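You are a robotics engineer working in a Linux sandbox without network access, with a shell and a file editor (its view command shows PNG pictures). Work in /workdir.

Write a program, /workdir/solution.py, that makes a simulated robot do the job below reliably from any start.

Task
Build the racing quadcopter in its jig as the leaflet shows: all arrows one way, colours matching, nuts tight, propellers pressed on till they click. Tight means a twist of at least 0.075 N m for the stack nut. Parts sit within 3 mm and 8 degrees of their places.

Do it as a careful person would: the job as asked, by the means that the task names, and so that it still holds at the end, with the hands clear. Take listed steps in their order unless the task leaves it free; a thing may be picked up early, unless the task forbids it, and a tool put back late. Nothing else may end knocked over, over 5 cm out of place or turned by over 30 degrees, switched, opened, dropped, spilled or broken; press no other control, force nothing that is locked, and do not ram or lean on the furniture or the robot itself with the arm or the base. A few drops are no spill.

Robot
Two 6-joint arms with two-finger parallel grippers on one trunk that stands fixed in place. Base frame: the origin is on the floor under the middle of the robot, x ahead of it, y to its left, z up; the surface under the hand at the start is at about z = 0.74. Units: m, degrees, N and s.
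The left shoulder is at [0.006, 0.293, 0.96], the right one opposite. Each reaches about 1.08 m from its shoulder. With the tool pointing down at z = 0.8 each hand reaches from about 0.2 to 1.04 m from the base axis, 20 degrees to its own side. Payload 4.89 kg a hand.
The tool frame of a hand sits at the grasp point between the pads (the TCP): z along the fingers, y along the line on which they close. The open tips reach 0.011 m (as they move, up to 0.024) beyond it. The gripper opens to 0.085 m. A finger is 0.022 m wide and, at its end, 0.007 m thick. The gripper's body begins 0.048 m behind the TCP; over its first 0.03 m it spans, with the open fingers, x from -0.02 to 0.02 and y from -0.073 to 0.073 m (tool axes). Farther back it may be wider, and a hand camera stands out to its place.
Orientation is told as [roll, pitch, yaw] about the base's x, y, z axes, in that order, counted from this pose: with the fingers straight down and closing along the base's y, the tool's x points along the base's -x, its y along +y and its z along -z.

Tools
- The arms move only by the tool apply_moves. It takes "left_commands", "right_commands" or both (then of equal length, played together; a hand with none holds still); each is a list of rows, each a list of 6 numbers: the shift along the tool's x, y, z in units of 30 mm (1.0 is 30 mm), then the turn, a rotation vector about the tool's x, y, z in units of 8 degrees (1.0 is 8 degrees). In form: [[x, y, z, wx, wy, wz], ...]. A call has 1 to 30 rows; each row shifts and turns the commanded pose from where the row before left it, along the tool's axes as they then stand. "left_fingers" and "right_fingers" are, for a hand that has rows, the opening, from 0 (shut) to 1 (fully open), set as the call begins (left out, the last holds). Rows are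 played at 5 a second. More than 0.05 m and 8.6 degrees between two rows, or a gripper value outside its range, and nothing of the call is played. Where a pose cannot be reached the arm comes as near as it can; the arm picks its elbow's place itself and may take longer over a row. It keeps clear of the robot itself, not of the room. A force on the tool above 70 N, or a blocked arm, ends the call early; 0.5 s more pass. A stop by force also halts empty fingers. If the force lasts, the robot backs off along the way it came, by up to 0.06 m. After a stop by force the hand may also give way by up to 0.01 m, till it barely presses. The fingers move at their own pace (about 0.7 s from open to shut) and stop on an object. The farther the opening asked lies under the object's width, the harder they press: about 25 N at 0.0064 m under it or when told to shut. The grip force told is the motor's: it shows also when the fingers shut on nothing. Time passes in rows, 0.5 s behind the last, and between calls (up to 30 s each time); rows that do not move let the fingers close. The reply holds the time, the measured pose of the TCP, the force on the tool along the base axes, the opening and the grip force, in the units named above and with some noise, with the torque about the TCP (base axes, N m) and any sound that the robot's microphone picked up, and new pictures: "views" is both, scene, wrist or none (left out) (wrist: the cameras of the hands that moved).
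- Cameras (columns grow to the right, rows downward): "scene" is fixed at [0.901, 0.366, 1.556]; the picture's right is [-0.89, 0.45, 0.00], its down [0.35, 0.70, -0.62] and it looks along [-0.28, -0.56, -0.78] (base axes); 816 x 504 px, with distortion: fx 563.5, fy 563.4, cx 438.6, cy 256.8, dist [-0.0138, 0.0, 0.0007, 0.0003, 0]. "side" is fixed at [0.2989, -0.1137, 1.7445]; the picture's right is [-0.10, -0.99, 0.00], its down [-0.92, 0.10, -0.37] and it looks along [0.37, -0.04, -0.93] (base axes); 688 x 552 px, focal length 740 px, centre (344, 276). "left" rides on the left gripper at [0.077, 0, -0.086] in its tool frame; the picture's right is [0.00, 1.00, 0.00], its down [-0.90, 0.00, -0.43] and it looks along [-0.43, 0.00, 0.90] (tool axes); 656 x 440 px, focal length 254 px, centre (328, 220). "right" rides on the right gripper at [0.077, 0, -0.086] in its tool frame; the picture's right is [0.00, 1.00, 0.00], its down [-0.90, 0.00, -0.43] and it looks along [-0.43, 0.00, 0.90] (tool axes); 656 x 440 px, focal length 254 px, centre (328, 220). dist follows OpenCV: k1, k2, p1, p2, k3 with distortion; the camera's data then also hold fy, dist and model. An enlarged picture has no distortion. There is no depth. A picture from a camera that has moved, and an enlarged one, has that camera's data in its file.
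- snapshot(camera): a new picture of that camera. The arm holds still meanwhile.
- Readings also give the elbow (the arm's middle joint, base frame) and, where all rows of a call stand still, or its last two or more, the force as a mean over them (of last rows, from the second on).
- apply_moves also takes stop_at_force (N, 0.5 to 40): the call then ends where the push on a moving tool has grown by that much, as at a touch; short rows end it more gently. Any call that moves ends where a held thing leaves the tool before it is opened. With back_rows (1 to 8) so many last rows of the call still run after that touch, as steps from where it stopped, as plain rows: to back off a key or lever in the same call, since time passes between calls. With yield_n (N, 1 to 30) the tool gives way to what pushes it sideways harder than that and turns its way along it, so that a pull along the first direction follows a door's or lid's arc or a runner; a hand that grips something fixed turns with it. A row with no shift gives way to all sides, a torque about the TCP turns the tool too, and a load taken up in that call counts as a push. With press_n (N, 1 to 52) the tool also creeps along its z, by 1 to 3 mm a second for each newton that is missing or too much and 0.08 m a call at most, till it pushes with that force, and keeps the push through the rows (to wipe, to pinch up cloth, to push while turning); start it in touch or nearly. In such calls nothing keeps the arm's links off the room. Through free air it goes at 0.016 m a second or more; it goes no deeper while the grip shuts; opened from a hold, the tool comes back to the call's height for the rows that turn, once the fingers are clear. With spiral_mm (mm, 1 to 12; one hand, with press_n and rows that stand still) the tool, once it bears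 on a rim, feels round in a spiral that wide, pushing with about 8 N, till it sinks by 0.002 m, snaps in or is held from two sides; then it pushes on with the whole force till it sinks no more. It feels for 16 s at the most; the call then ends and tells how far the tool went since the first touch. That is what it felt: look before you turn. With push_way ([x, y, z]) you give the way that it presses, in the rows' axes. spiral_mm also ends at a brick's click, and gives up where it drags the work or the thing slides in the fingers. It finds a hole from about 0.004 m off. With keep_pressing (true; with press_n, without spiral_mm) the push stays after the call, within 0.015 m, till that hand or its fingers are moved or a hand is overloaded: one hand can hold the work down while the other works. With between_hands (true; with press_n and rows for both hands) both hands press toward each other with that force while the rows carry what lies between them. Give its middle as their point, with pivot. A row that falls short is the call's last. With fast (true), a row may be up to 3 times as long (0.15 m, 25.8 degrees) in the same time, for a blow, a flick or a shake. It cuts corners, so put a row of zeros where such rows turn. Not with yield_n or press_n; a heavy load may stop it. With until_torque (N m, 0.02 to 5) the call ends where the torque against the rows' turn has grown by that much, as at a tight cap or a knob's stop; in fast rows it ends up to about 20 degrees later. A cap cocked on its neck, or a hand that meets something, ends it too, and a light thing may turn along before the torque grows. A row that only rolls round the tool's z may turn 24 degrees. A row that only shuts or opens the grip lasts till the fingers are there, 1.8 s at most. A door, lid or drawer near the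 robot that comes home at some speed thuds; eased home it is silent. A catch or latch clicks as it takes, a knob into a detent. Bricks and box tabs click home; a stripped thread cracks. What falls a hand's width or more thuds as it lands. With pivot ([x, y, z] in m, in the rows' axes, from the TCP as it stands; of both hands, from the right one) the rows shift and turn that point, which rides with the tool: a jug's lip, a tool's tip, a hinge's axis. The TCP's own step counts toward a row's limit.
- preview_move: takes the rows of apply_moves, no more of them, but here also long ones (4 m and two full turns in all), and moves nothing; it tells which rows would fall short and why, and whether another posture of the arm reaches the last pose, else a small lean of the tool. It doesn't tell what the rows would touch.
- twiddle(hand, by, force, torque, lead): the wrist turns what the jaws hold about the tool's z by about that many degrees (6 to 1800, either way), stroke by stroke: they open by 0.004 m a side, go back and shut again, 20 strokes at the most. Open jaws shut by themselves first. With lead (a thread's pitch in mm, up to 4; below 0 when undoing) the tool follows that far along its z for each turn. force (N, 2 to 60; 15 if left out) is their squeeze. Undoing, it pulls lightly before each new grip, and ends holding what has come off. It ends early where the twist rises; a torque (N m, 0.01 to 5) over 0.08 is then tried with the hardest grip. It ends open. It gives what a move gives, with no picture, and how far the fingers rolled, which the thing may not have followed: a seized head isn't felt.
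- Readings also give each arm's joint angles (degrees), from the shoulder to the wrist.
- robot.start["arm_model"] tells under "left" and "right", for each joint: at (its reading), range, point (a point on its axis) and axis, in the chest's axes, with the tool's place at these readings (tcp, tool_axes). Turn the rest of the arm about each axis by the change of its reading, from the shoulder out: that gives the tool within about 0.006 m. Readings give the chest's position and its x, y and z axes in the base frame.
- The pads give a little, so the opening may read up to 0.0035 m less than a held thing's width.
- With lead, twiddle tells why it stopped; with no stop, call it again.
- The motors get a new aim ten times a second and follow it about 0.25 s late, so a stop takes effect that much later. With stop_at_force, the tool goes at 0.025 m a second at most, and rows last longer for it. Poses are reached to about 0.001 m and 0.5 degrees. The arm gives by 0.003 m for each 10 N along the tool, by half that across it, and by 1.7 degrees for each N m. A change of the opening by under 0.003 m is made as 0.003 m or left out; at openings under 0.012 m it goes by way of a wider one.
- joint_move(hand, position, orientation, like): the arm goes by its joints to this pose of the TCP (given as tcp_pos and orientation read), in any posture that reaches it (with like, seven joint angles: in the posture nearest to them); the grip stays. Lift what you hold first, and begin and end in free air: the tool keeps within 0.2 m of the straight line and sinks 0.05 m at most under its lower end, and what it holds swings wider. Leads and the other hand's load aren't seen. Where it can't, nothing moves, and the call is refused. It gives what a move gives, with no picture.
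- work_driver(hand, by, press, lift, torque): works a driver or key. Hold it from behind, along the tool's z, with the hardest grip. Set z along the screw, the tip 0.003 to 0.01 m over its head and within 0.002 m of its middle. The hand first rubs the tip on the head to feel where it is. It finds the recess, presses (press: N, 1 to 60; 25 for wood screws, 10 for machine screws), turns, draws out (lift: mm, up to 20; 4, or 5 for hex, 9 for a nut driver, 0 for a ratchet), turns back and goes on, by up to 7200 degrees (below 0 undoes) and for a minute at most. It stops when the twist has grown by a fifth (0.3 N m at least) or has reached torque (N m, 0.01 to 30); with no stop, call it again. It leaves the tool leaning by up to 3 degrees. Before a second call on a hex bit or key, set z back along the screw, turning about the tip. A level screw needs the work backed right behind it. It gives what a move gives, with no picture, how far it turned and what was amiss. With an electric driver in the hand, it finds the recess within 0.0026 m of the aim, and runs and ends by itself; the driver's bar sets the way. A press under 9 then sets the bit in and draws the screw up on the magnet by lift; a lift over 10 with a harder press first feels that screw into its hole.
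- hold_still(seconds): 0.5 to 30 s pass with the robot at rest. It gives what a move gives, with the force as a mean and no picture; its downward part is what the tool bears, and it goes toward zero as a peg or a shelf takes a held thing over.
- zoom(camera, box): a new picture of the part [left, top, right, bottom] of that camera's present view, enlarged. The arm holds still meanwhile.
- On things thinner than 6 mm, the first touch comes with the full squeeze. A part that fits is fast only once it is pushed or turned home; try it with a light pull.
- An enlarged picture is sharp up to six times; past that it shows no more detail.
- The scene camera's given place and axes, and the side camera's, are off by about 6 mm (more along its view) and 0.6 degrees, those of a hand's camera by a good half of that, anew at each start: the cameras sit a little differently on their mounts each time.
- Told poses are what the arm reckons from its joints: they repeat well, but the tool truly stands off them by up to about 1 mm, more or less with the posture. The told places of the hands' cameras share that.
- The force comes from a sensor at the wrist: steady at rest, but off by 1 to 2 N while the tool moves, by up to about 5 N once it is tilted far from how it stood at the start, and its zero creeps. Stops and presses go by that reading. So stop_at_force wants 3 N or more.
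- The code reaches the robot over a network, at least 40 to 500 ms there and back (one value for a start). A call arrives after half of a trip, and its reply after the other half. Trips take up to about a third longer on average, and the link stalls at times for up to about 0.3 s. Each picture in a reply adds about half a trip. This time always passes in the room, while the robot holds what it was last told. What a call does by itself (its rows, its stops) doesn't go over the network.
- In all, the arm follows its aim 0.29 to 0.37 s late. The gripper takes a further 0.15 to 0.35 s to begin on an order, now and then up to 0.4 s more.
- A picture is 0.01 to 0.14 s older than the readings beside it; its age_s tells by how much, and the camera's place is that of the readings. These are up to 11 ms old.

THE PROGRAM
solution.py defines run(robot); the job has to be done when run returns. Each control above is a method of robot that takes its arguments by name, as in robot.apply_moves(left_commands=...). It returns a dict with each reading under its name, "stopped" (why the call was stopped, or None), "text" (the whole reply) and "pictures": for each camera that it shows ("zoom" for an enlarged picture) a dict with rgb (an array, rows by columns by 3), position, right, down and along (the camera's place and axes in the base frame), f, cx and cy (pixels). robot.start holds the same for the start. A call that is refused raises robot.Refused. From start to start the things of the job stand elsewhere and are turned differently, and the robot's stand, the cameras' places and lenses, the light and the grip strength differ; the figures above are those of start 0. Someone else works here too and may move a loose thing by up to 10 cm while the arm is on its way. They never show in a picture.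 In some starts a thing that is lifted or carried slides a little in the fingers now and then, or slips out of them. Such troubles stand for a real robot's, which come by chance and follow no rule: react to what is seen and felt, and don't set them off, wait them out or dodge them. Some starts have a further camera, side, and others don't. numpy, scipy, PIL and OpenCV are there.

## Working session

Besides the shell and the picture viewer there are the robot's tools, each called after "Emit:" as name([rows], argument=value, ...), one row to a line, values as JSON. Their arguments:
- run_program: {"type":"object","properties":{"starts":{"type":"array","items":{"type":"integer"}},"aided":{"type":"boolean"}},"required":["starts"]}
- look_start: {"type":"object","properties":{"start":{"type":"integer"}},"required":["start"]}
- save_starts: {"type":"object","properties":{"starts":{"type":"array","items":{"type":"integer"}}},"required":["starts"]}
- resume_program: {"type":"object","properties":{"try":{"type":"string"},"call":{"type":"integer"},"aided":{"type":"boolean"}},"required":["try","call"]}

Start 0 reads:
time: 0.0
left_tcp_pos: [0.5574, 0.0629, 1.0712]
left_orientation: [0.0, -0.1, 0.1]
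left_contact_force: [0.0, 0.0, 0.0]
left_ft_torque: [0.0, 0.0, 0.0]
left_grip_width: 0.0852
left_grasp_force: 0.1
left_joint angles: [23.1, 14.9, 0.0, 83.5, 98.5, 90.0, 23.2]
left_elbow: [0.158, 0.3712, 1.371]
right_tcp_pos: [0.4774, -0.3831, 0.9943]
right_orientation: [0.0, 0.0, 0.0]
right_contact_force: [0.0, 0.0, 0.0]
right_ft_torque: [0.0, 0.0, 0.0]
right_grip_width: 0.0852
right_grasp_force: 0.0
right_joint angles: [-13.6, -9.3, 0.0, 120.7, 111.4, 90.0, -13.6]
right_elbow: [-0.0051, -0.397, 1.379]
chest position: [0.0002, -0.0, 0.9601]
chest axes: [[1.0, 0.0004, 0.0], [-0.0004, 1.0, 0.0], [0.0, 0.0, 1.0]]
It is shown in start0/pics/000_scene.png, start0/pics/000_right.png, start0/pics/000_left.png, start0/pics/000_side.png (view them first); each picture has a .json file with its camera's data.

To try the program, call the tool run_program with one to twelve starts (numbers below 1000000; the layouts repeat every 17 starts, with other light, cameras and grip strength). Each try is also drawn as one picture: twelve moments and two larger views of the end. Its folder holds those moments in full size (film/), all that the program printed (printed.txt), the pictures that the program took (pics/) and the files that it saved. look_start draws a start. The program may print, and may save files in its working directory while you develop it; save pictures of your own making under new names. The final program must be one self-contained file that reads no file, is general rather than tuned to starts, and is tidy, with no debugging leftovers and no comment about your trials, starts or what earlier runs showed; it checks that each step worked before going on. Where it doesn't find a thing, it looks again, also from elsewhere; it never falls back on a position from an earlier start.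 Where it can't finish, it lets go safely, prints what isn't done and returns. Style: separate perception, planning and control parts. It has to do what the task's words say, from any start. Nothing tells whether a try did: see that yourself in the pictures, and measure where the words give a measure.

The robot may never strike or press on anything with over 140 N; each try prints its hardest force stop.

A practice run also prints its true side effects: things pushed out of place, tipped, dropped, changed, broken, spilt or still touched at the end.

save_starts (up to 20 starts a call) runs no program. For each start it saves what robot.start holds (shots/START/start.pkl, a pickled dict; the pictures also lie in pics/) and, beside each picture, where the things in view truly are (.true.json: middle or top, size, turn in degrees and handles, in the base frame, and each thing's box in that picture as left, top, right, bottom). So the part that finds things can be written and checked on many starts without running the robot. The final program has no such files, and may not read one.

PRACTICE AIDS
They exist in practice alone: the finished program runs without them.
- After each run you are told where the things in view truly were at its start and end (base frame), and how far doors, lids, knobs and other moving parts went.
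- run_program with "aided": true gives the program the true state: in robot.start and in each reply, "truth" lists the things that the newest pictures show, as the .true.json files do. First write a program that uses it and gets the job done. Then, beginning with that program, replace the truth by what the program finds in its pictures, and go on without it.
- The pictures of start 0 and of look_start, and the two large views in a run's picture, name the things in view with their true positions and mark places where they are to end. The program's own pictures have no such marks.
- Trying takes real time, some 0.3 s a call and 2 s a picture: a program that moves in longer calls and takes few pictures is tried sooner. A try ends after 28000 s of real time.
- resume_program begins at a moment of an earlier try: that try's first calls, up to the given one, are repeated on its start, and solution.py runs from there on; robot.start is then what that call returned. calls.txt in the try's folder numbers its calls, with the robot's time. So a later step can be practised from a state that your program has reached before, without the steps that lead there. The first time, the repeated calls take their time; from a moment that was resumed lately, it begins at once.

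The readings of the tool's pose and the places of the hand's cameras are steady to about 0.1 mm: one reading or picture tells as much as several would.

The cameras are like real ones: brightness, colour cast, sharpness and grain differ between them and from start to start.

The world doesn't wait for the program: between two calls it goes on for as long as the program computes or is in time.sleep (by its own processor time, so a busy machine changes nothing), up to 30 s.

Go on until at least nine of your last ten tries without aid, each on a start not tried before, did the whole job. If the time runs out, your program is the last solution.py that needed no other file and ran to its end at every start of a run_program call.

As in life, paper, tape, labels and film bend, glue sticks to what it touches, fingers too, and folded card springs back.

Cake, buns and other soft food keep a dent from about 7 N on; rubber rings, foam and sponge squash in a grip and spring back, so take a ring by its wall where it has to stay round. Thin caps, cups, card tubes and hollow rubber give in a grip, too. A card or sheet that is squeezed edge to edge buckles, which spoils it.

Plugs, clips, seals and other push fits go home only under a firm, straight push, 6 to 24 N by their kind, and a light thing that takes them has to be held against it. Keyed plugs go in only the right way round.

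```bash
cd /workdir; ls -laR . | head -60; cat start0/pics/*.json; nproc; free -g; python3 -V
```

```text
.:
total 16
drwxr-xr-x  4 agent agent 4096 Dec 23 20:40 .
drwxr-xr-x 22 root  root  4096 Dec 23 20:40 ..
drwxr-xr-x  2 agent agent 4096 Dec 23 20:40 pics
drwxr-xr-x  3 agent agent 4096 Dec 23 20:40 start0

./pics:
total 8
drwxr-xr-x 2 agent agent 4096 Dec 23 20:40 .
drwxr-xr-x 4 agent agent 4096 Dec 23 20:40 ..

./start0:
total 12
drwxr-xr-x 3 agent agent 4096 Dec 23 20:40 .
drwxr-xr-x 4 agent agent 4096 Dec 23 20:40 ..
drwxr-xr-x 2 agent agent 4096 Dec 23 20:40 pics

./start0/pics:
total 1888
drwxr-xr-x 2 agent agent   4096 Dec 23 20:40 .
drwxr-xr-x 3 agent agent   4096 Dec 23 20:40 ..
-rw-r--r-- 1 agent agent    196 Jan  1  1970 000_left.json
-rw-r--r-- 1 agent agent 388107 Jan  1  1970 000_left.png
-rw-r--r-- 1 agent agent    195 Jan  1  1970 000_right.json
-rw-r--r-- 1 agent agent 443181 Jan  1  1970 000_right.png
-rw-r--r-- 1 agent agent    270 Jan  1  1970 000_scene.json
-rw-r--r-- 1 agent agent 556199 Jan  1  1970 000_scene.png
-rw-r--r-- 1 agent agent    199 Jan  1  1970 000_side.json
-rw-r--r-- 1 agent agent 515423 Jan  1  1970 000_side.png
{"position": [0.4802, 0.0631, 1.1575], "right": [-0.0024, 1.0, -0.0003], "down": [0.9018, 0.0023, 0.4321], "along": [0.4321, 0.0008, -0.9018], "f": 253.8, "cx": 328.0, "cy": 220.0, "age_s": 0.028}{"position": [0.4009, -0.3826, 1.0807], "right": [-0.001, 1.0, -0.0002], "down": [0.9022, 0.001, 0.4313], "along": [0.4313, 0.0002, -0.9022], "f": 253.8, "cx": 328.0, "cy": 220.0, "age_s": 0.042}{"position": [0.901, 0.366, 1.556], "right": [-0.8921, 0.4518, 0.0], "down": [0.3528, 0.6967, -0.6246], "along": [-0.2822, -0.5572, -0.7809], "f": 563.5, "cx": 438.6, "cy": 256.8, "fy": 563.4, "dist": [-0.0138, 0.0, 0.0007, 0.0003, 0], "model":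 "radial", "age_s": 0.102}{"position": [0.2989, -0.1137, 1.7445], "right": [-0.1041, -0.9946, 0.0], "down": [-0.9221, 0.0966, -0.3746], "along": [0.3726, -0.039, -0.9272], "f": 739.7, "cx": 344.0, "cy": 276.0, "age_s": 0.098}2
               total        used        free      shared  buff/cache   available
Mem:               3           0           3           0           0           3
Swap:              0           0           0
Python 3.13.15
```

View /workdir/start0/pics/000_scene.png

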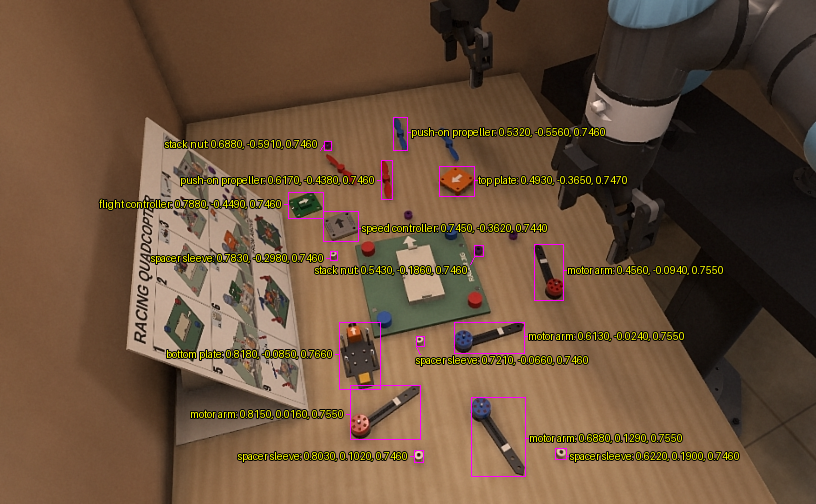

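View /workdir/start0/pics/000_side.png

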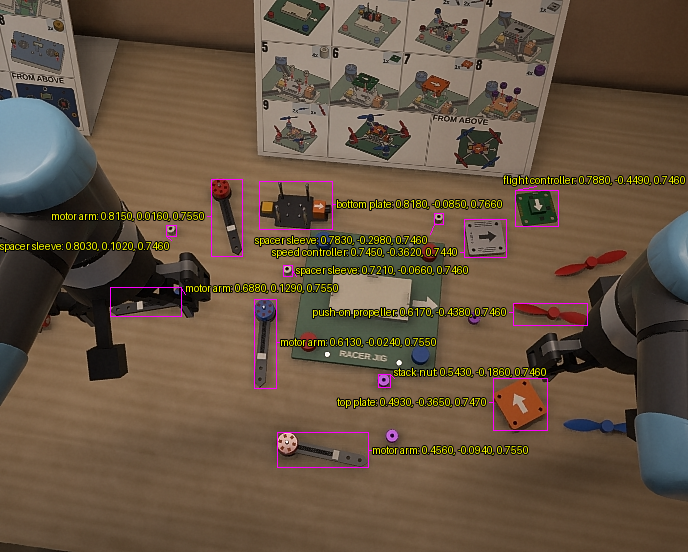

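View /workdir/start0/pics/000_left.png

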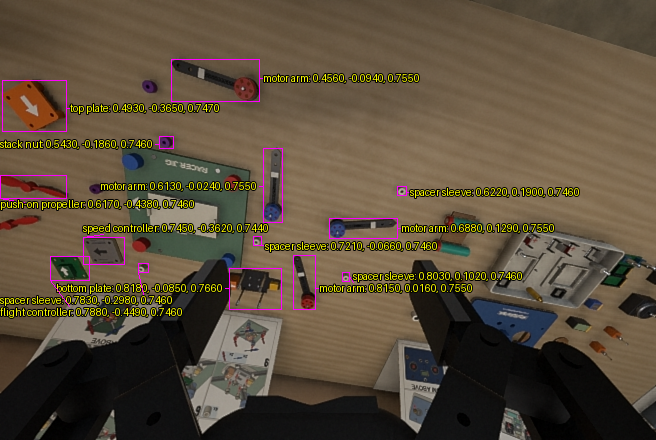

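View /workdir/start0/pics/000_right.png

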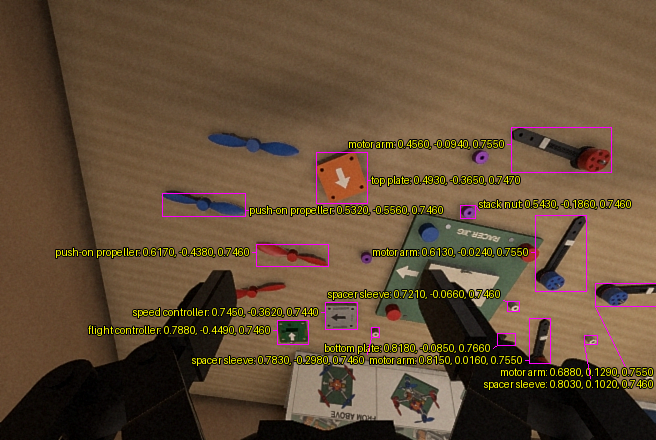

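Emit:
save_starts(starts=[0,1,2,3,4,5,6,7,8,9,10,11,12,13,14,15,16])

```text
shots/0: start.pkl, pics/000_scene.true.json, pics/000_right.true.json, pics/000_left.true.json, pics/000_side.true.json
shots/1: start.pkl, pics/000_scene.true.json, pics/000_right.true.json, pics/000_left.true.json, pics/000_side.true.json
shots/2: start.pkl, pics/000_scene.true.json, pics/000_right.true.json, pics/000_left.true.json, pics/000_side.true.json
shots/3: start.pkl, pics/000_scene.true.json, pics/000_right.true.json, pics/000_left.true.json, pics/000_side.true.json
shots/4: start.pkl, pics/000_scene.true.json, pics/000_right.true.json, pics/000_left.true.json, pics/000_side.true.json
shots/5: start.pkl, pics/000_scene.true.json, pics/000_right.true.json, pics/000_left.true.json, pics/000_side.true.json
shots/6: start.pkl, pics/000_scene.true.json, pics/000_right.true.json, pics/000_left.true.json, pics/000_side.true.json
shots/7: start.pkl, pics/000_scene.true.json, pics/000_right.true.json, pics/000_left.true.json, pics/000_side.true.json
shots/8: start.pkl, pics/000_scene.true.json, pics/000_right.true.json, pics/000_left.true.json, pics/000_side.true.json
shots/9: start.pkl, pics/000_scene.true.json, pics/000_right.true.json, pics/000_left.true.json, pics/000_side.true.json
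shots/10: start.pkl, pics/000_scene.true.json, pics/000_right.true.json, pics/000_left.true.json, pics/000_side.true.json
shots/11: start.pkl, pics/000_scene.true.json, pics/000_right.true.json, pics/000_left.true.json, pics/000_side.true.json
shots/12: start.pkl, pics/000_scene.true.json, pics/000_right.true.json, pics/000_left.true.json, pics/000_side.true.json
shots/13: start.pkl, pics/000_scene.true.json, pics/000_right.true.json, pics/000_left.true.json, pics/000_side.true.json
shots/14: start.pkl, pics/000_scene.true.json, pics/000_right.true.json, pics/000_left.true.json, pics/000_side.true.json
shots/15: start.pkl, pics/000_scene.true.json, pics/000_right.true.json, pics/000_left.true.json, pics/000_side.true.json
shots/16: start.pkl, pics/000_scene.true.json, pics/000_right.true.json, pics/000_left.true.json, pics/000_side.true.json
```

```bash
cd /workdir; ls shots shots/0 shots/0/pics; cat shots/0/pics/*side.true.json; python3 -c "
import pickle
d=pickle.load(open('shots/0/start.pkl','rb'))
for k,v in d.items():
    if k!='pictures': print(k, v)
print(d['pictures'].keys())
"; pip list 2>/dev/null
```

```text
shots:
0
1
10
11
12
13
14
15
16
2
3
4
5
6
7
8
9

shots/0:
pics
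start.pkl

shots/0/pics:
000_left.json
000_left.png
000_left.true.json
000_right.json
000_right.png
000_right.true.json
000_scene.json
000_scene.png
000_scene.true.json
000_side.json
000_side.png
000_side.true.json
{"time_s": 0.0, "things": [{"name": "bottom plate", "centre": [0.818, -0.085, 0.766], "size": [0.109, 0.054, 0.053], "yaw": -101.0, "tilt": 0, "foot_top_z": [0.74, 0.793], "box": [259, 181, 332, 229]}, {"name": "motor arm", "centre": [0.456, -0.094, 0.755], "size": [0.123, 0.03, 0.03], "yaw": 73.0, "tilt": 0, "foot_top_z": [0.74, 0.77], "box": [277, 432, 368, 467]}, {"name": "spacer sleeve", "centre": [0.622, 0.19, 0.746], "size": [0.012, 0.012, 0.012], "yaw": -41.0, "tilt": 0, "foot_top_z": [0.74, 0.752]}, {"name": "motor arm", "centre": [0.688, 0.129, 0.755], "size": [0.123, 0.03, 0.03], "yaw": -86.0, "tilt": 0, "foot_top_z": [0.74, 0.77], "box": [110, 287, 181, 316]}, {"name": "spacer sleeve", "centre": [0.783, -0.298, 0.746], "size": [0.012, 0.012, 0.012], "yaw": 159.0, "tilt": 0, "foot_top_z": [0.74, 0.752], "box": [434, 213, 443, 224]}, {"name": "motor arm", "centre": [0.815, 0.016, 0.755], "size": [0.123, 0.03, 0.03], "yaw": 11.0, "tilt": 0, "foot_top_z": [0.74, 0.77], "box": [211, 179, 242, 256]}, {"name": "spacer sleeve", "centre": [0.721, -0.066, 0.746], "size": [0.012, 0.012, 0.012], "yaw": -89.0, "tilt": 0, "foot_top_z": [0.74, 0.752], "box": [283, 265, 292, 276]}, {"name": "motor arm", "centre": [0.613, -0.024, 0.755], "size": [0.123, 0.03, 0.03], "yaw": -8.0, "tilt": 0, "foot_top_z": [0.74, 0.77], "box": [254, 299, 276, 388]}, {"name": "spacer sleeve", "centre": [0.803, 0.102, 0.746], "size": [0.012, 0.012, 0.012], "yaw": -28.0, "tilt": 0, "foot_top_z": [0.74, 0.752], "box": [166, 225, 176, 236]}, {"name": "speed controller", "centre": [0.745, -0.362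, 0.744], "size": [0.054, 0.054, 0.008], "yaw": -91.0, "tilt": 0, "foot_top_z": [0.74, 0.748], "box": [464, 219, 506, 257]}, {"name": "flight controller", "centre": [0.788, -0.449, 0.746], "size": [0.054, 0.054, 0.012], "yaw": -178.0, "tilt": 0, "foot_top_z": [0.74, 0.751], "box": [515, 190, 558, 226]}, {"name": "top plate", "centre": [0.493, -0.365, 0.747], "size": [0.054, 0.054, 0.015], "yaw": 21.0, "tilt": 0, "foot_top_z": [0.74, 0.755], "box": [493, 378, 547, 430]}, {"name": "push-on propeller", "centre": [0.617, -0.438, 0.746], "size": [0.016, 0.114, 0.013], "yaw": 162.0, "tilt": 0, "foot_top_z": [0.74, 0.753], "box": [513, 303, 587, 325]}, {"name": "stack nut", "centre": [0.688, -0.591, 0.746], "size": [0.016, 0.016, 0.013], "yaw": -9.0, "tilt": 0, "foot_top_z": [0.74, 0.753]}, {"name": "push-on propeller", "centre": [0.532, -0.556, 0.746], "size": [0.016, 0.114, 0.013], "yaw": 167.0, "tilt": 0, "foot_top_z": [0.74, 0.753]}, {"name": "stack nut", "centre": [0.543, -0.186, 0.746], "size": [0.016, 0.016, 0.013], "yaw": -10.0, "tilt": 0, "foot_top_z": [0.74, 0.753], "box": [378, 374, 390, 387]}]}stopped None
text time: 0.0
left_tcp_pos: [0.5574, 0.0629, 1.0712]
left_orientation: [0.0, -0.1, 0.1]
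left_contact_force: [0.0, 0.0, 0.0]
left_ft_torque: [0.0, 0.0, 0.0]
left_grip_width: 0.0852
left_grasp_force: 0.1
left_joint angles: [23.1, 14.9, 0.0, 83.5, 98.5, 90.0, 23.2]
left_elbow: [0.158, 0.3712, 1.371]
right_tcp_pos: [0.4774, -0.3831, 0.9943]
right_orientation: [0.0, 0.0, 0.0]
right_contact_force: [0.0, 0.0, 0.0]
right_ft_torque: [0.0, 0.0, 0.0]
right_grip_width: 0.0852
right_grasp_force: 0.0
right_joint angles: [-13.6, -9.3, 0.0, 120.7, 111.4, 90.0, -13.6]
right_elbow: [-0.0051, -0.397, 1.379]
chest position: [0.0002, -0.0, 0.9601]
chest axes: [[1.0, 0.0004, 0.0], [-0.0004, 1.0, 0.0], [0.0, 0.0, 1.0]]
time 0.0
left_tcp_pos [0.5574, 0.0629, 1.0712]
left_orientation [0.0, -0.1, 0.1]
left_contact_force [0.0, 0.0, 0.0]
left_ft_torque [0.0, 0.0, 0.0]
left_grip_width 0.0852
left_grasp_force 0.1
left_joint angles [23.1, 14.9, 0.0, 83.5, 98.5, 90.0, 23.2]
left_elbow [0.158, 0.3712, 1.371]
right_tcp_pos [0.4774, -0.3831, 0.9943]
right_orientation [0.0, 0.0, 0.0]
right_contact_force [0.0, 0.0, 0.0]
right_ft_torque [0.0, 0.0, 0.0]
right_grip_width 0.0852
right_grasp_force 0.0
right_joint angles [-13.6, -9.3, 0.0, 120.7, 111.4, 90.0, -13.6]
right_elbow [-0.0051, -0.397, 1.379]
chest position [0.0002, -0.0, 0.9601]
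chest axes [[1.0, 0.0004, 0.0], [-0.0004, 1.0, 0.0], [0.0, 0.0, 1.0]]
arm_model {'left': {'at': [23.07, 14.94, 0.0, 83.48, 98.49, 90.04, 23.15], 'range': [[-170.0, 170.0], [-95.0, 112.0], [0.0, 0.0], [2.0, 164.0], [-66.0, 273.0], [-170.0, 170.0], [-175.0, 175.0]], 'point': [[0.06, 0.42, 0.0], [0.0059, 0.293, 0.0], [0.0059, 0.293, 0.0], [0.1581, 0.3706, 0.4106], [0.5148, 0.2187, 0.3532], [0.4651, 0.1018, 0.3532], [0.5572, 0.0627, 0.2533]], 'axis': [[0.0, 0.0, -1.0], [0.3918, 0.92, 0.0], [0.0, 0.0, 0.0], [0.3918, 0.92, 0.0], [-0.3918, -0.92, 0.0], [0.92, -0.3918, 0.0012], [-0.0014, -0.0002, 1.0]], 'slides': [False, False, False, False, False, False, False], 'tcp': [0.5574, 0.0627, 0.1113], 'tool_axes': [[-1.0, -0.0014, -0.0014], [-0.0014, 1.0, 0.0002], [0.0014, 0.0002, -1.0]]}, 'right': {'at': [-13.64, -9.27, 0.0, 120.67, 111.43, 89.99, -13.64], 'range': [[-170.0, 170.0], [-95.0, 112.0], [0.0, 0.0], [2.0, 164.0], [-66.0, 273.0], [-170.0, 170.0], [-175.0, 175.0]], 'point': [[0.06, -0.42, 0.0], [0.0925, -0.2859, 0.0], [0.0925, -0.2859, 0.0], [-0.0049, -0.3971, 0.4195], [0.3498, -0.4831, 0.2764], [0.3798, -0.3597, 0.2764], [0.477, -0.3833, 0.1765]], 'axis': [[0.0, 0.0, 1.0], [0.2358, 0.9718, 0.0], [0.0, 0.0, 0.0], [0.2358, 0.9718, 0.0], [-0.2358, -0.9718, 0.0], [-0.9718, 0.2358, -0.0006], [0.0006, 0.0001, -1.0]], 'slides': [False, False, False, False, False, False, False], 'tcp': [0.4771, -0.3833, 0.0344], 'tool_axes': [[-1.0, -0.0001, -0.0006], [-0.0001, 1.0, 0.0001], [0.0006, 0.0001, -1.0]]}}
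dict_keys(['scene', 'right', 'left', 'side'])
```

```bash
cd /workdir; python3 -c "
import numpy, scipy, cv2, PIL; print(numpy.__version__, scipy.__version__, cv2.__version__, PIL.__version__)
"; python3 -c "import matplotlib" ; python3 -c "import torch"; python3 -c "import sklearn"; python3 -c "import numba"; which gcc g++ cc
cat > /tmp/a.py <<'E'
import json,glob,pickle
import numpy as np, cv2
for s in range(17):
    d=pickle.load(open(f'shots/{s}/start.pkl','rb'))
    print(s,d['left_tcp_pos'],d['left_orientation'],d['right_tcp_pos'],d['right_orientation'],d['chest position'],d['chest axes'][0],[(k,v['rgb'].shape,v['f']) for k,v in d['pictures'].items()], d['pictures']['scene']['position'])
E
python3 /tmp/a.py
python3 - <<'E'
import cv2, numpy as np
for k in range(3):
    ims=[cv2.resize(cv2.imread(f'/workdir/shots/{s}/pics/000_scene.png'),(816,504)) for s in range(k*6,min(17,k*6+6))]
    while len(ims)<6: ims.append(ims[0]*0)
    cv2.imwrite(f'/tmp/m{k}.png',np.vstack([np.hstack(ims[i:i+2]) for i in (0,2,4)]))
E
```

```text
2.3.5 1.16.1 4.12.0 12.3.0
0 [0.5574, 0.0629, 1.0712] [0.0, -0.1, 0.1] [0.4774, -0.3831, 0.9943] [0.0, 0.0, 0.0] [0.0002, -0.0, 0.9601] [1.0, 0.0004, 0.0] [('scene', (504, 816, 3), 563.5), ('right', (440, 656, 3), 253.8), ('left', (440, 656, 3), 253.8), ('side', (552, 688, 3), 739.7)] [0.901 0.366 1.556]
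1 [0.5489, 0.114, 1.0437] [0.0, 0.0, 0.1] [0.6541, -0.4077, 1.0904] [0.0, 0.0, 0.1] [0.0001, 0.0, 0.96] [1.0, 0.0, 0.0] [('scene', (504, 816, 3), 590.1), ('right', (440, 656, 3), 253.8), ('left', (440, 656, 3), 253.8), ('side', (552, 688, 3), 758.3)] [0.4148 0.5711 1.3633]
2 [0.554, 0.0864, 1.0795] [-0.1, 0.0, 0.1] [0.5792, -0.449, 1.0364] [0.1, 0.0, -0.1] [-0.0002, 0.0002, 0.9602] [1.0, 0.0, 0.0] [('scene', (504, 816, 3), 626.8), ('right', (440, 656, 3), 253.8), ('left', (440, 656, 3), 253.8), ('side', (552, 688, 3), 576.1)] [ 0.4388 -0.2046  1.8364]
3 [0.624, 0.1165, 0.9963] [0.0, 0.0, 0.1] [0.614, -0.4501, 1.0369] [0.0, -0.1, 0.0] [0.0001, 0.0002, 0.9599] [1.0, 0.0004, 0.0] [('scene', (504, 816, 3), 480.1), ('right', (440, 656, 3), 253.8), ('left', (440, 656, 3), 253.8), ('side', (552, 688, 3), 656.4)] [1.0346 0.2305 1.7219]
4 [0.5515, 0.1017, 1.0397] [-0.1, 0.1, 0.1] [0.6581, -0.3545, 1.0523] [-0.2, -0.1, 0.1] [-0.0001, 0.0001, 0.96] [1.0, 0.0004, 0.0] [('scene', (504, 816, 3), 642.0), ('right', (440, 656, 3), 253.8), ('left', (440, 656, 3), 253.8), ('side', (552, 688, 3), 751.3)] [0.8444 0.4107 1.6642]
5 [0.5588, -0.0444, 1.0373] [0.0, 0.0, 0.1] [0.5467, -0.5671, 1.0921] [0.0, 0.0, 0.0] [0.0001, 0.0, 0.96] [1.0, 0.0004, 0.0] [('scene', (504, 816, 3), 707.9), ('right', (440, 656, 3), 253.8), ('left', (440, 656, 3), 253.8), ('side', (552, 688, 3), 519.6)] [0.2514 0.5335 1.1275]
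6 [0.5484, 0.1159, 1.078] [0.0, -0.1, 0.0] [0.5151, -0.2978, 1.0568] [0.0, 0.0, -0.1] [0.0002, -0.0001, 0.96] [1.0, 0.0, 0.0] [('scene', (504, 816, 3), 640.8), ('right', (440, 656, 3), 253.8), ('left', (440, 656, 3), 253.8), ('side', (552, 688, 3), 558.9)] [0.1723 0.6415 1.1054]
7 [0.5603, 0.002, 1.0722] [0.0, 0.0, 0.0] [0.4941, -0.4601, 1.0104] [0.0, 0.0, 0.0] [0.0001, 0.0001, 0.9599] [1.0, 0.0004, 0.0] [('scene', (504, 816, 3), 530.9), ('right', (440, 656, 3), 253.8), ('left', (440, 656, 3), 253.8), ('side', (552, 688, 3), 758.3)] [1.0295 0.4088 1.4838]
8 [0.5531, 0.0916, 1.0445] [0.0, 0.0, 0.0] [0.6018, -0.4776, 1.0802] [0.0, 0.0, 0.0] [0.0, -0.0, 0.96] [1.0, 0.0, 0.0] [('scene', (504, 816, 3), 616.2), ('right', (440, 656, 3), 253.8), ('left', (440, 656, 3), 253.8), ('side', (552, 688, 3), 758.3)] [0.5222 0.5884 1.4296]
9 [0.6428, 0.0744, 0.9892] [0.0, 0.0, 0.1] [0.4334, -0.4561, 1.0408] [0.1, 0.1, 0.0] [0.0001, -0.0, 0.9601] [1.0, 0.0004, 0.0] [('scene', (504, 816, 3), 707.9), ('right', (440, 656, 3), 253.8), ('left', (440, 656, 3), 253.8), ('side', (552, 688, 3), 725.7)] [0.5538 0.6421 1.1017]
10 [0.56, 0.0222, 1.0757] [0.0, 0.0, 0.1] [0.5052, -0.4659, 1.0091] [0.0, 0.0, 0.0] [0.0002, -0.0001, 0.9601] [1.0, 0.0004, 0.0] [('scene', (504, 816, 3), 649.8), ('right', (440, 656, 3), 253.8), ('left', (440, 656, 3), 253.8), ('side', (552, 688, 3), 563.2)] [0.5515 0.6085 1.3984]
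11 [0.5595, -0.0229, 0.9907] [0.0, 0.1, 0.0] [0.4401, -0.4011, 1.0338] [-0.2, 0.0, 0.1] [0.0, 0.0, 0.96] [1.0, 0.0004, 0.0] [('scene', (504, 816, 3), 654.5), ('right', (440, 656, 3), 253.8), ('left', (440, 656, 3), 253.8), ('side', (552, 688, 3), 607.7)] [ 0.356  -0.4839  1.8135]
12 [0.5606, -0.0084, 1.066] [0.1, -0.1, 0.2] [0.4327, -0.4318, 1.0623] [0.0, 0.0, 0.0] [0.0, -0.0, 0.9601] [1.0, 0.0004, 0.0] [('scene', (504, 816, 3), 704.8), ('right', (440, 656, 3), 253.8), ('left', (440, 656, 3), 253.8), ('side', (552, 688, 3), 515.5)] [0.4913 0.0332 1.8391]
13 [0.559, 0.0391, 1.0836] [0.0, 0.0, 0.0] [0.5203, -0.4539, 1.0146] [0.0, 0.1, 0.0] [0.0, -0.0, 0.96] [1.0, 0.0004, 0.0] [('scene', (504, 816, 3), 659.6), ('right', (440, 656, 3), 253.8), ('left', (440, 656, 3), 253.8), ('side', (552, 688, 3), 592.6)] [0.1372 0.5013 1.2863]
14 [0.5605, 0.0053, 1.035] [0.0, 0.0, 0.0] [0.537, -0.5021, 0.9871] [0.0, -0.1, 0.1] [0.0001, 0.0, 0.96] [1.0, 0.0004, 0.0] [('scene', (504, 816, 3), 689.6), ('right', (440, 656, 3), 253.8), ('left', (440, 656, 3), 253.8), ('side', (552, 688, 3), 576.1)] [0.5788 0.6935 1.0493]
15 [0.5594, 0.0378, 1.066] [0.0, 0.0, 0.0] [0.54, -0.3765, 1.012] [0.0, 0.0, 0.0] [0.0001, -0.0, 0.9598] [1.0, 0.0, 0.0] [('scene', (504, 816, 3), 707.9), ('right', (440, 656, 3), 253.8), ('left', (440, 656, 3), 253.8), ('side', (552, 688, 3), 555.9)] [0.9993 0.4994 1.8852]
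16 [0.559, 0.0363, 1.0357] [0.0, 0.0, 0.0] [0.6141, -0.4799, 1.0707] [-0.1, 0.0, -0.1] [0.0002, -0.0003, 0.9602] [1.0, 0.0, 0.0] [('scene', (504, 816, 3), 671.4), ('right', (440, 656, 3), 253.8), ('left', (440, 656, 3), 253.8), ('side', (552, 688, 3), 494.9)] [0.3572 0.6545 1.1508]Traceback (most recent call last):
  File "<string>", line 1, in <module>
    import matplotlib
ModuleNotFoundError: No module named 'matplotlib'
Traceback (most recent call last):
  File "<string>", line 1, in <module>
    import torch
ModuleNotFoundError: No module named 'torch'
Traceback (most recent call last):
  File "<string>", line 1, in <module>
    import sklearn
ModuleNotFoundError: No module named 'sklearn'
Traceback (most recent call last):
  File "<string>", line 1, in <module>
    import numba
ModuleNotFoundError: No module named 'numba'
which: no gcc in (/usr/local/sbin:/usr/local/bin:/usr/sbin:/usr/bin:/sbin:/bin)
which: no g++ in (/usr/local/sbin:/usr/local/bin:/usr/sbin:/usr/bin:/sbin:/bin)
which: no cc in (/usr/local/sbin:/usr/local/bin:/usr/sbin:/usr/bin:/sbin:/bin)
```

View /tmp/m0.png

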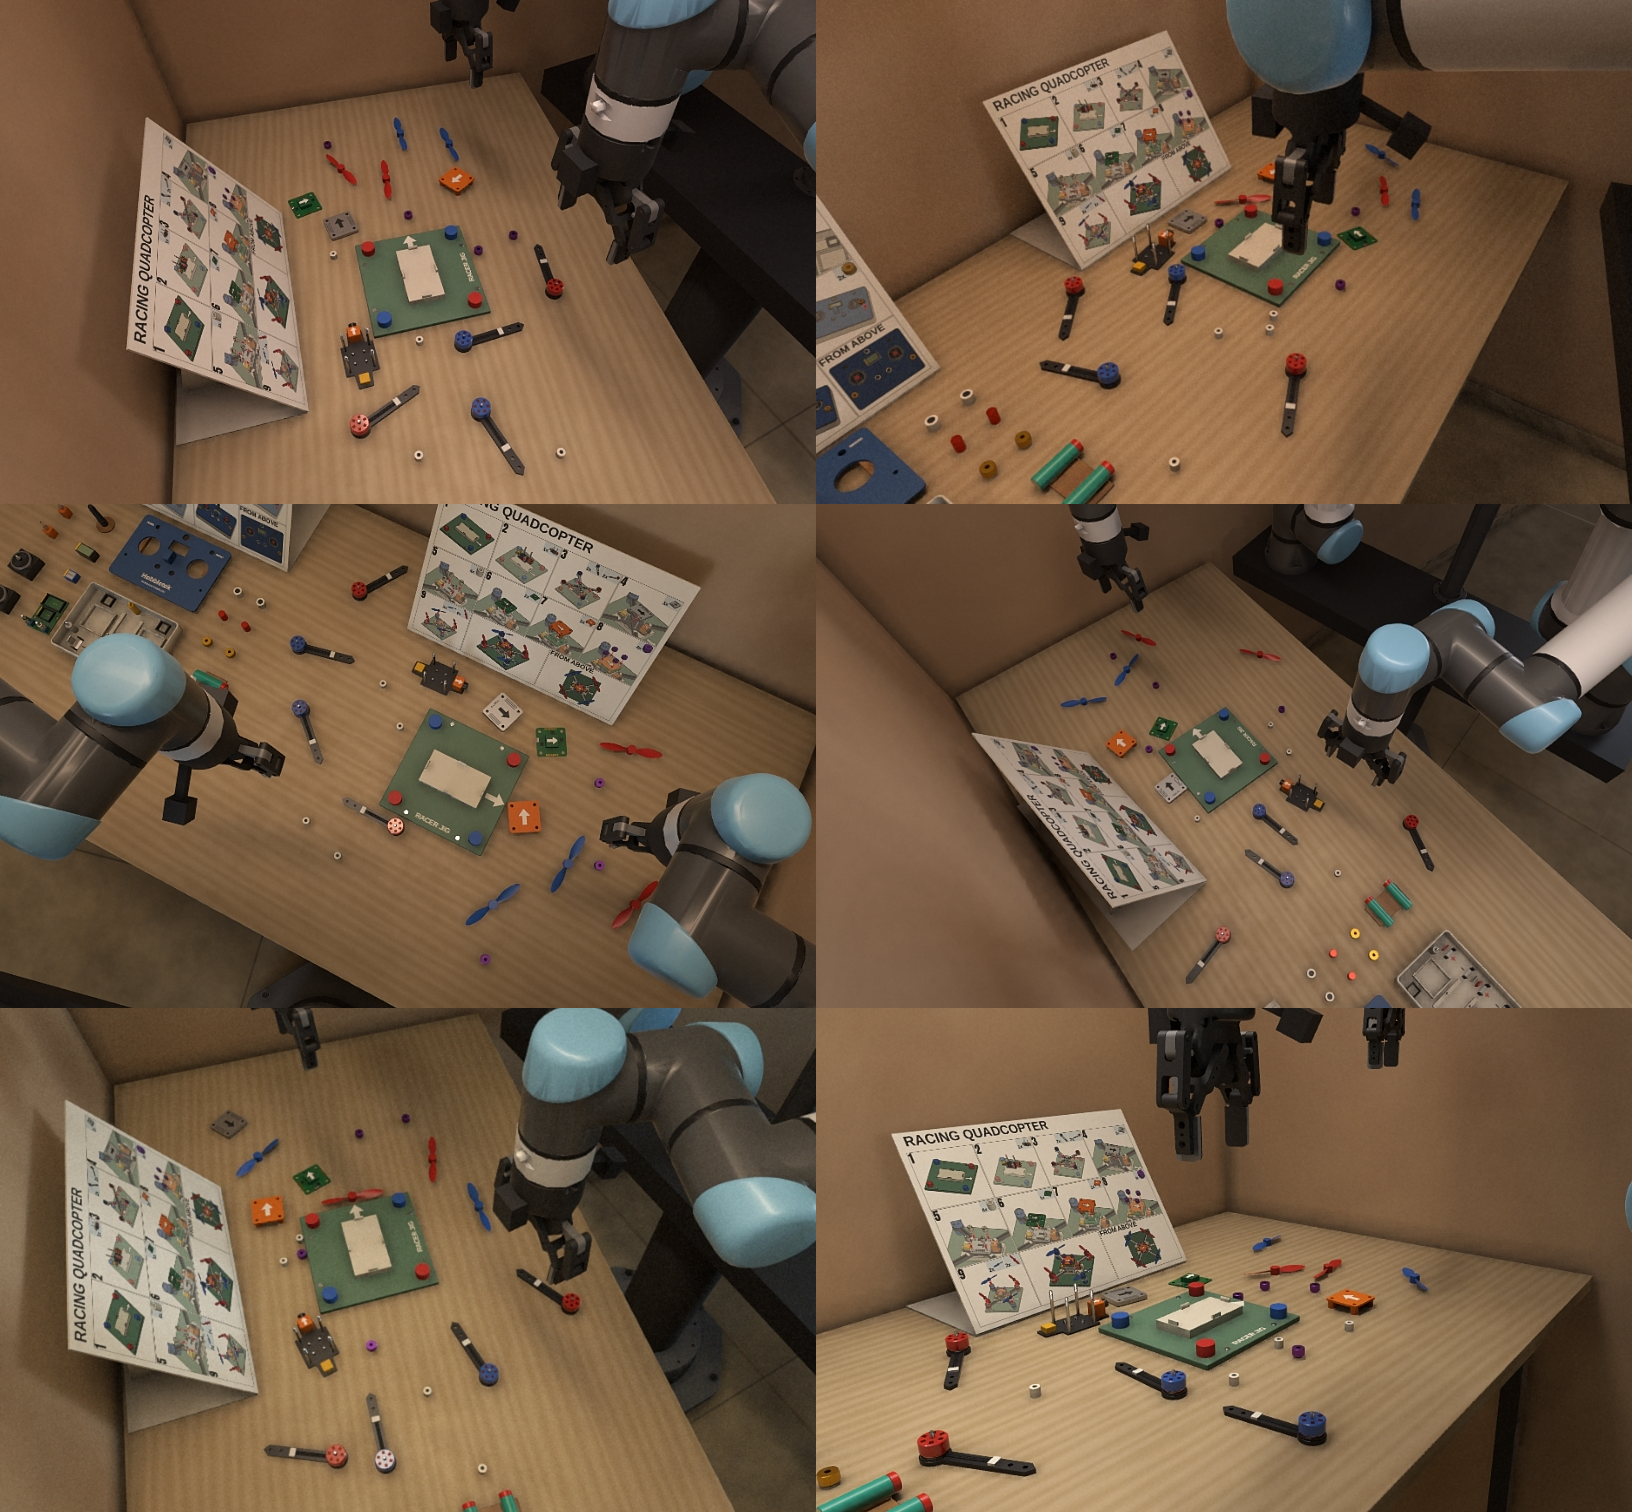

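```bash
cd /workdir; mkdir -p dev; cat > solution.py <<'E'
import numpy as np, cv2, pickle
from scipy.spatial.transform import Rotation as Rot
R0=np.diag([-1.,1,-1])
def Rof(o): return Rot.from_euler('xyz',o,degrees=True).as_matrix()@R0
class A:
    def __init__(s,robot): s.r=robot; s.last=robot.start
    def pose(s,h): return np.array(s.last[h+'_tcp_pos']),Rof(s.last[h+'_orientation'])
    def go(s,h,p,o,**k):
        p0,Ra=s.pose(h); Rb=Rof(o); p=np.array(p)
        rv=Rot.from_matrix(Ra.T@Rb).as_rotvec(degrees=True)
        n=int(max(1,np.ceil(np.linalg.norm(p-p0)/0.035),np.ceil(np.linalg.norm(rv)/7)))
        rows=[];R=Ra
        for i in range(n):
            rows.append([*(R.T@(p-p0)/n/0.03),*(rv/n/8)])
            R=R@Rot.from_rotvec(rv/n,degrees=True).as_matrix()
        rows=[[float(x) for x in r] for r in rows]
        for i in range(0,n,30):
            s.last=s.r.apply_moves(**{h+'_commands':rows[i:i+30]},**k)
        print(s.last['text'])
        return s.last
def run(robot):
    a=A(robot)
    print([m for m in dir(robot) if not m.startswith('_')])
    print(robot.start.get('truth'))
    r=robot.zoom(camera='side',box=[250,0,570,180]); print(r['text'], {k:v for k,v in r['pictures']['zoom'].items() if k!='rgb'},r['pictures']['zoom']['rgb'].shape)
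    a.go('left',[0.5,0.35,1.1],[0,0,0])
    a.go('right',[0.80,-0.22,0.96],[0,-20,0],views='wrist')
    r=robot.zoom(camera='right',box=[128,0,528,260]); print(r['text'], {k:v for k,v in r['pictures']['zoom'].items() if k!='rgb'},r['pictures']['zoom']['rgb'].shape)
    a.go('right',[0.80,-0.22,0.96],[0,-45,0],views='wrist')
    r=robot.zoom(camera='right',box=[128,0,528,260]); print(r['text'], {k:v for k,v in r['pictures']['zoom'].items() if k!='rgb'},r['pictures']['zoom']['rgb'].shape)
E
```

```text
(no output)
```

Emit:
run_program(starts=[0], aided=true)

```text
start 0: the program ran to its end; ended at 8 s after 6 calls; force stops 0; side effects: none; picture: runs/002_start0/film.png
truly, at the start (base frame, m): bottom plate middle [0.818, -0.085, 0.766], turned -101.0 degrees; motor arm middle [0.456, -0.094, 0.755], turned 73.0 degrees; spacer sleeve middle [0.622, 0.19, 0.746], turned -41.0 degrees; motor arm middle [0.688, 0.129, 0.755], turned -86.0 degrees; spacer sleeve middle [0.783, -0.298, 0.746], turned 159.0 degrees; motor arm middle [0.815, 0.016, 0.755], turned 11.0 degrees; spacer sleeve middle [0.721, -0.066, 0.746], turned -89.0 degrees; motor arm middle [0.613, -0.024, 0.755], turned -8.0 degrees; spacer sleeve middle [0.803, 0.102, 0.746], turned -28.0 degrees; speed controller middle [0.745, -0.362, 0.744], turned -91.0 degrees; flight controller middle [0.788, -0.449, 0.746], turned -178.0 degrees; top plate middle [0.493, -0.365, 0.747], turned 21.0 degrees; push-on propeller middle [0.617, -0.438, 0.746], turned 162.0 degrees; stack nut middle [0.688, -0.591, 0.746], turned -9.0 degrees; push-on propeller middle [0.532, -0.556, 0.746], turned 167.0 degrees; stack nut middle [0.543, -0.186, 0.746], turned -10.0 degrees
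truly, at the end (base frame, m): bottom plate middle [0.818, -0.085, 0.766], turned -101.0 degrees; motor arm middle [0.456, -0.094, 0.755], turned 73.0 degrees; spacer sleeve middle [0.622, 0.19, 0.746], turned -41.0 degrees; motor arm middle [0.688, 0.129, 0.755], turned -86.0 degrees; spacer sleeve middle [0.783, -0.298, 0.746], turned 159.0 degrees; motor arm middle [0.815, 0.016, 0.755], turned 11.0 degrees; spacer sleeve middle [0.721, -0.066, 0.746], turned -89.0 degrees; motor arm middle [0.613, -0.024, 0.755], turned -8.0 degrees; spacer sleeve middle [0.803, 0.102, 0.746], turned -28.0 degrees; speed controller middle [0.745, -0.362, 0.744], turned -91.0 degrees; flight controller middle [0.788, -0.449, 0.746], turned -178.0 degrees; top plate middle [0.493, -0.365, 0.747], turned 21.0 degrees; push-on propeller middle [0.617, -0.438, 0.746], turned 162.0 degrees; push-on propeller middle [0.532, -0.556, 0.746], turned 167.0 degrees; stack nut middle [0.543, -0.186, 0.746], turned -10.0 degrees; push-on propeller middle [0.688, -0.509, 0.746], turned 11.0 degrees
3, 0.08, -0.01]
right_grip_width: 0.0852
right_grasp_force: 0.1
right_joint angles: [-13.6, -9.3, 0.0, 120.7, 111.4, 90.0, -13.7]
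right_elbow: [-0.0051, -0.397, 1.379]
left joints allow a turn about the tool's z of: [160.0, -180.0]
chest position: [0.0002, 0.0001, 0.9601]
chest axes: [[1.0, 0.0001, 0.0], [-0.0001, 1.0, -0.0001], [0.0, 0.0001, 1.0]]
time: 5.8
left_tcp_pos: [0.5, 0.3496, 1.1001]
left_orientation: [0.1, -0.1, 0.1]
left_contact_force: [-0.2, -0.4, 0.0]
left_ft_torque: [0.09, -0.02, 0.0]
left_grip_width: 0.0852
left_grasp_force: 0.2
left_joint angles: [-8.4, -8.9, 0.0, 104.4, 95.6, 90.0, -8.3]
left_elbow: [-0.0041, 0.404, 1.3799]
right_tcp_pos: [0.8001, -0.2201, 0.9599]
right_orientation: [-0.2, -19.8, -0.2]
right_contact_force: [-2.1, -0.3, 0.3]
right_ft_torque: [0.02, -0.27, 0.05]
right_grip_width: 0.0852
right_grasp_force: 0.0
right_joint angles: [5.8, 32.1, 0.0, 83.0, 134.8, 92.2, 5.6]
right_elbow: [0.2838, -0.3899, 1.3201]
right joints allow a turn about the tool's z of: [170.0, -180.0]
chest position: [0.0002, -0.0, 0.9601]
chest axes: [[1.0, 0.0001, 0.0], [-0.0001, 1.0, 0.0], [0.0, 0.0, 1.0]]
1.64 times; it has an f, cx and cy of its own {'position': array([ 0.6989, -0.2191,  1.0153]), 'right': array([ 0.0028,  1.    , -0.0032]), 'down': array([7.026e-01, 3.000e-04, 7.116e-01]), 'along': array([ 0.7116, -0.0042, -0.7026]), 'f': 416.3, 'cx': 328.0, 'cy': 360.8, 'age_s': 0.022} (440, 656, 3)
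time: 7.5
left_tcp_pos: [0.5001, 0.3494, 1.1001]
left_orientation: [0.0, -0.1, 0.1]
left_contact_force: [0.0, -0.3, 0.1]
left_ft_torque: [0.06, 0.01, -0.01]
left_grip_width: 0.0852
left_grasp_force: 0.0
left_joint angles: [-8.4, -8.9, 0.0, 104.4, 95.6, 90.0, -8.3]
left_elbow: [-0.0041, 0.404, 1.3799]
right_tcp_pos: [0.7992, -0.2206, 0.9603]
right_orientation: [0.0, -45.2, 0.2]
right_contact_force: [-2.2, -0.1, 0.0]
right_ft_torque: [-0.01, -0.22, 0.07]
right_grip_width: 0.0852
right_grasp_force: 0.1
right_joint angles: [6.4, 31.7, 0.0, 100.1, 176.9, 94.4, 4.4]
right_elbow: [0.2809, -0.3882, 1.3218]
right joints allow a turn about the tool's z of: [170.0, -180.0]
chest position: [0.0002, -0.0, 0.9601]
chest axes: [[1.0, 0.0, 0.0], [0.0, 1.0, 0.0], [0.0, 0.0, 1.0]]
1.64 times; it has an f, cx and cy of its own {'position': array([ 0.6845, -0.2205,  0.9666]), 'right': array([-5.e-03,  1.e+00,  1.e-04]), 'down': array([0.3295, 0.0016, 0.9442]), 'along': array([ 0.9442,  0.0047, -0.3295]), 'f': 416.3, 'cx': 328.0, 'cy': 360.8, 'age_s': 0.049} (440, 656, 3)
```

```bash
cd /workdir; ls -R runs/002_start0; head -c 5000 runs/002_start0/printed.txt; cat runs/002_start0/calls.txt
```

```text
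runs/002_start0:
calls.txt
film
film.png
pics
printed.txt
solution.py

runs/002_start0/film:
00_0s.png
01_0s.png
02_0s.png
03_6s.png
04_6s.png
05_6s.png
06_6s.png
07_6s.png
08_6s.png
09_8s.png
10_8s.png
11_8s.png

runs/002_start0/pics:
000_left.json
000_left.png
000_right.json
000_right.png
000_scene.json
000_scene.png
000_side.json
000_side.png
001_zoom.json
001_zoom.png
003_right.json
003_right.png
005_zoom.json
005_zoom.png
006_right.json
006_right.png
007_zoom.json
007_zoom.png
['Refused', 'start']
[{'name': 'bottom plate', 'centre': [0.818, -0.085, 0.766], 'size': [0.109, 0.054, 0.053], 'yaw': -101.0, 'tilt': 0, 'foot_top_z': [0.74, 0.793]}, {'name': 'motor arm', 'centre': [0.456, -0.094, 0.755], 'size': [0.123, 0.03, 0.03], 'yaw': 73.0, 'tilt': 0, 'foot_top_z': [0.74, 0.77]}, {'name': 'spacer sleeve', 'centre': [0.622, 0.19, 0.746], 'size': [0.012, 0.012, 0.012], 'yaw': -41.0, 'tilt': 0, 'foot_top_z': [0.74, 0.752]}, {'name': 'motor arm', 'centre': [0.688, 0.129, 0.755], 'size': [0.123, 0.03, 0.03], 'yaw': -86.0, 'tilt': 0, 'foot_top_z': [0.74, 0.77]}, {'name': 'spacer sleeve', 'centre': [0.783, -0.298, 0.746], 'size': [0.012, 0.012, 0.012], 'yaw': 159.0, 'tilt': 0, 'foot_top_z': [0.74, 0.752]}, {'name': 'motor arm', 'centre': [0.815, 0.016, 0.755], 'size': [0.123, 0.03, 0.03], 'yaw': 11.0, 'tilt': 0, 'foot_top_z': [0.74, 0.77]}, {'name': 'spacer sleeve', 'centre': [0.721, -0.066, 0.746], 'size': [0.012, 0.012, 0.012], 'yaw': -89.0, 'tilt': 0, 'foot_top_z': [0.74, 0.752]}, {'name': 'motor arm', 'centre': [0.613, -0.024, 0.755], 'size': [0.123, 0.03, 0.03], 'yaw': -8.0, 'tilt': 0, 'foot_top_z': [0.74, 0.77]}, {'name': 'spacer sleeve', 'centre': [0.803, 0.102, 0.746], 'size': [0.012, 0.012, 0.012], 'yaw': -28.0, 'tilt': 0, 'foot_top_z': [0.74, 0.752]}, {'name': 'speed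 controller', 'centre': [0.745, -0.362, 0.744], 'size': [0.054, 0.054, 0.008], 'yaw': -91.0, 'tilt': 0, 'foot_top_z': [0.74, 0.748]}, {'name': 'flight controller', 'centre': [0.788, -0.449, 0.746], 'size': [0.054, 0.054, 0.012], 'yaw': -178.0, 'tilt': 0, 'foot_top_z': [0.74, 0.751]}, {'name': 'top plate', 'centre': [0.493, -0.365, 0.747], 'size': [0.054, 0.054, 0.015], 'yaw': 21.0, 'tilt': 0, 'foot_top_z': [0.74, 0.755]}, {'name': 'push-on propeller', 'centre': [0.617, -0.438, 0.746], 'size': [0.016, 0.114, 0.013], 'yaw': 162.0, 'tilt': 0, 'foot_top_z': [0.74, 0.753]}, {'name': 'stack nut', 'centre': [0.688, -0.591, 0.746], 'size': [0.016, 0.016, 0.013], 'yaw': -9.0, 'tilt': 0, 'foot_top_z': [0.74, 0.753]}, {'name': 'push-on propeller', 'centre': [0.532, -0.556, 0.746], 'size': [0.016, 0.114, 0.013], 'yaw': 167.0, 'tilt': 0, 'foot_top_z': [0.74, 0.753]}, {'name': 'stack nut', 'centre': [0.543, -0.186, 0.746], 'size': [0.016, 0.016, 0.013], 'yaw': -10.0, 'tilt': 0, 'foot_top_z': [0.74, 0.753]}]
2.15 times; it has an f, cx and cy of its own {'position': array([ 0.2989, -0.1137,  1.7445]), 'right': array([-0.1041, -0.9946,  0.    ]), 'down': array([-0.9221,  0.0966, -0.3746]), 'along': array([ 0.3726, -0.039 , -0.9272]), 'f': 1590.3, 'cx': 202.1, 'cy': 593.4, 'age_s': 0.101} (552, 688, 3)
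time: 2.7
left_tcp_pos: [0.5, 0.3493, 1.1001]
left_orientation: [-0.1, -0.1, 0.1]
left_contact_force: [-0.2, -0.3, 0.1]
left_ft_torque: [0.06, -0.02, -0.02]
left_grip_width: 0.0852
left_grasp_force: 0.1
left_joint angles: [-8.5, -8.9, 0.0, 104.4, 95.6, 89.9, -8.4]
left_elbow: [-0.004, 0.4029, 1.3801]
right_tcp_pos: [0.4773, -0.3831, 0.9944]
right_orientation: [0.0, 0.0, 0.0]
right_contact_force: [0.6, 0.2, 0.4]
right_ft_torque: [-0.03, 0.08, -0.01]
right_grip_width: 0.0852
right_grasp_force: 0.1
right_joint angles: [-13.6, -9.3, 0.0, 120.7, 111.4, 90.0, -13.7]
right_elbow: [-0.0051, -0.397, 1.379]
left joints allow a turn about the tool's z of: [160.0, -180.0]
chest position: [0.0002, 0.0001, 0.9601]
chest axes: [[1.0, 0.0001, 0.0], [-0.0001, 1.0, -0.0001], [0.0, 0.0001, 1.0]]
time: 5.8
left_tcp_pos: [0.5, 0.3496, 1.1001]
left_orientation: [0.1, -0.1, 0.1]
left_contact_force: [-0.2, -0.4, 0.0]
left_ft_torque: [0.09, -0.02, 0.0]
left_grip_width: 0.0852
left_grasp_force: 0.2
left_joint angles: [-8.4, -8.9, 0.0, 104.4, 95.6, 90.0, -8.3]
left_elbow: [-0.0041, 0.404, 1.3799]
right_tcp_pos: [0.8001, -0.2201, 0.9599]
right_orientation: [-0.2, -19.8, -0.2]
right_contact_force: [-2.1, -0.3, 0.3]
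right_ft_torque: [0.02, -0.27, 0.05]
right_grip_width: 0.0852
right_grasp_force: 0.0
right_joint angles: [5.8, 32.1, 0.0, 83.0, 134.8, 92.2, 5.6]
right_elbow: [0.2838, -0.3899, 1.3201]
right joints allow a turn about the tool's z of: [170.0, -180.0]
chest position: [0.0002, -0.0, 0.9601]
chest axes: [[1.0, 0.0001, 0.0], [-0.0001, 1.0, 0.0], [0.0, 0.0, 1.0]]
1.64 times; it has an f, cx and cy of its own {'position': array([ 0.6989, -0.2191,  1.0153]), 'right': array([ 0.0028,  1.    , -0.0032]), 'down': array([7.026e-01, 3.000e-04, 7.116e-01]), 'along': array([ 0.7116, -0.0042, -0.7026]), 'f': 416.3, 'cx': 328.0, 'cy': 360.8, 'age_s': 0.022} (440, 656, 3)
time: 7.5
left_tcp_pos: [0.5001, 0.3494, 1.1001]
left_orientation: [0.0, -0.1, 0.1]
left_contact_force: [0.0, -0.3, 0.1]
left_ft_torque: [0.06, 0.01, -0.01]
left_grip_width: 0.0852
left_grasp_force: 0.0
left_joint angles: [-8.4, -8.9, 0.0, 104.4, 95.6, 90.0, -8.3]
left_elbow: [-0.0041, 0.404, 1.3799]
right_tcp_pos: [0.7992, -0.2206, 0.9603]
right_orientation: [0.0, -45.2, 0.2]
right_contact_force: [-2.2, -0.1, 0.0]
right_ft_torque: [-0.01, -0.22, 0.07]
right_grip_width: 0.0852
right_grasp_force: 0.1
righ1 0.1 s zoom
2 2.7 s apply_moves
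3 5.8 s apply_moves
4 5.9 s zoom
5 7.5 s apply_moves
6 7.6 s zoom
```

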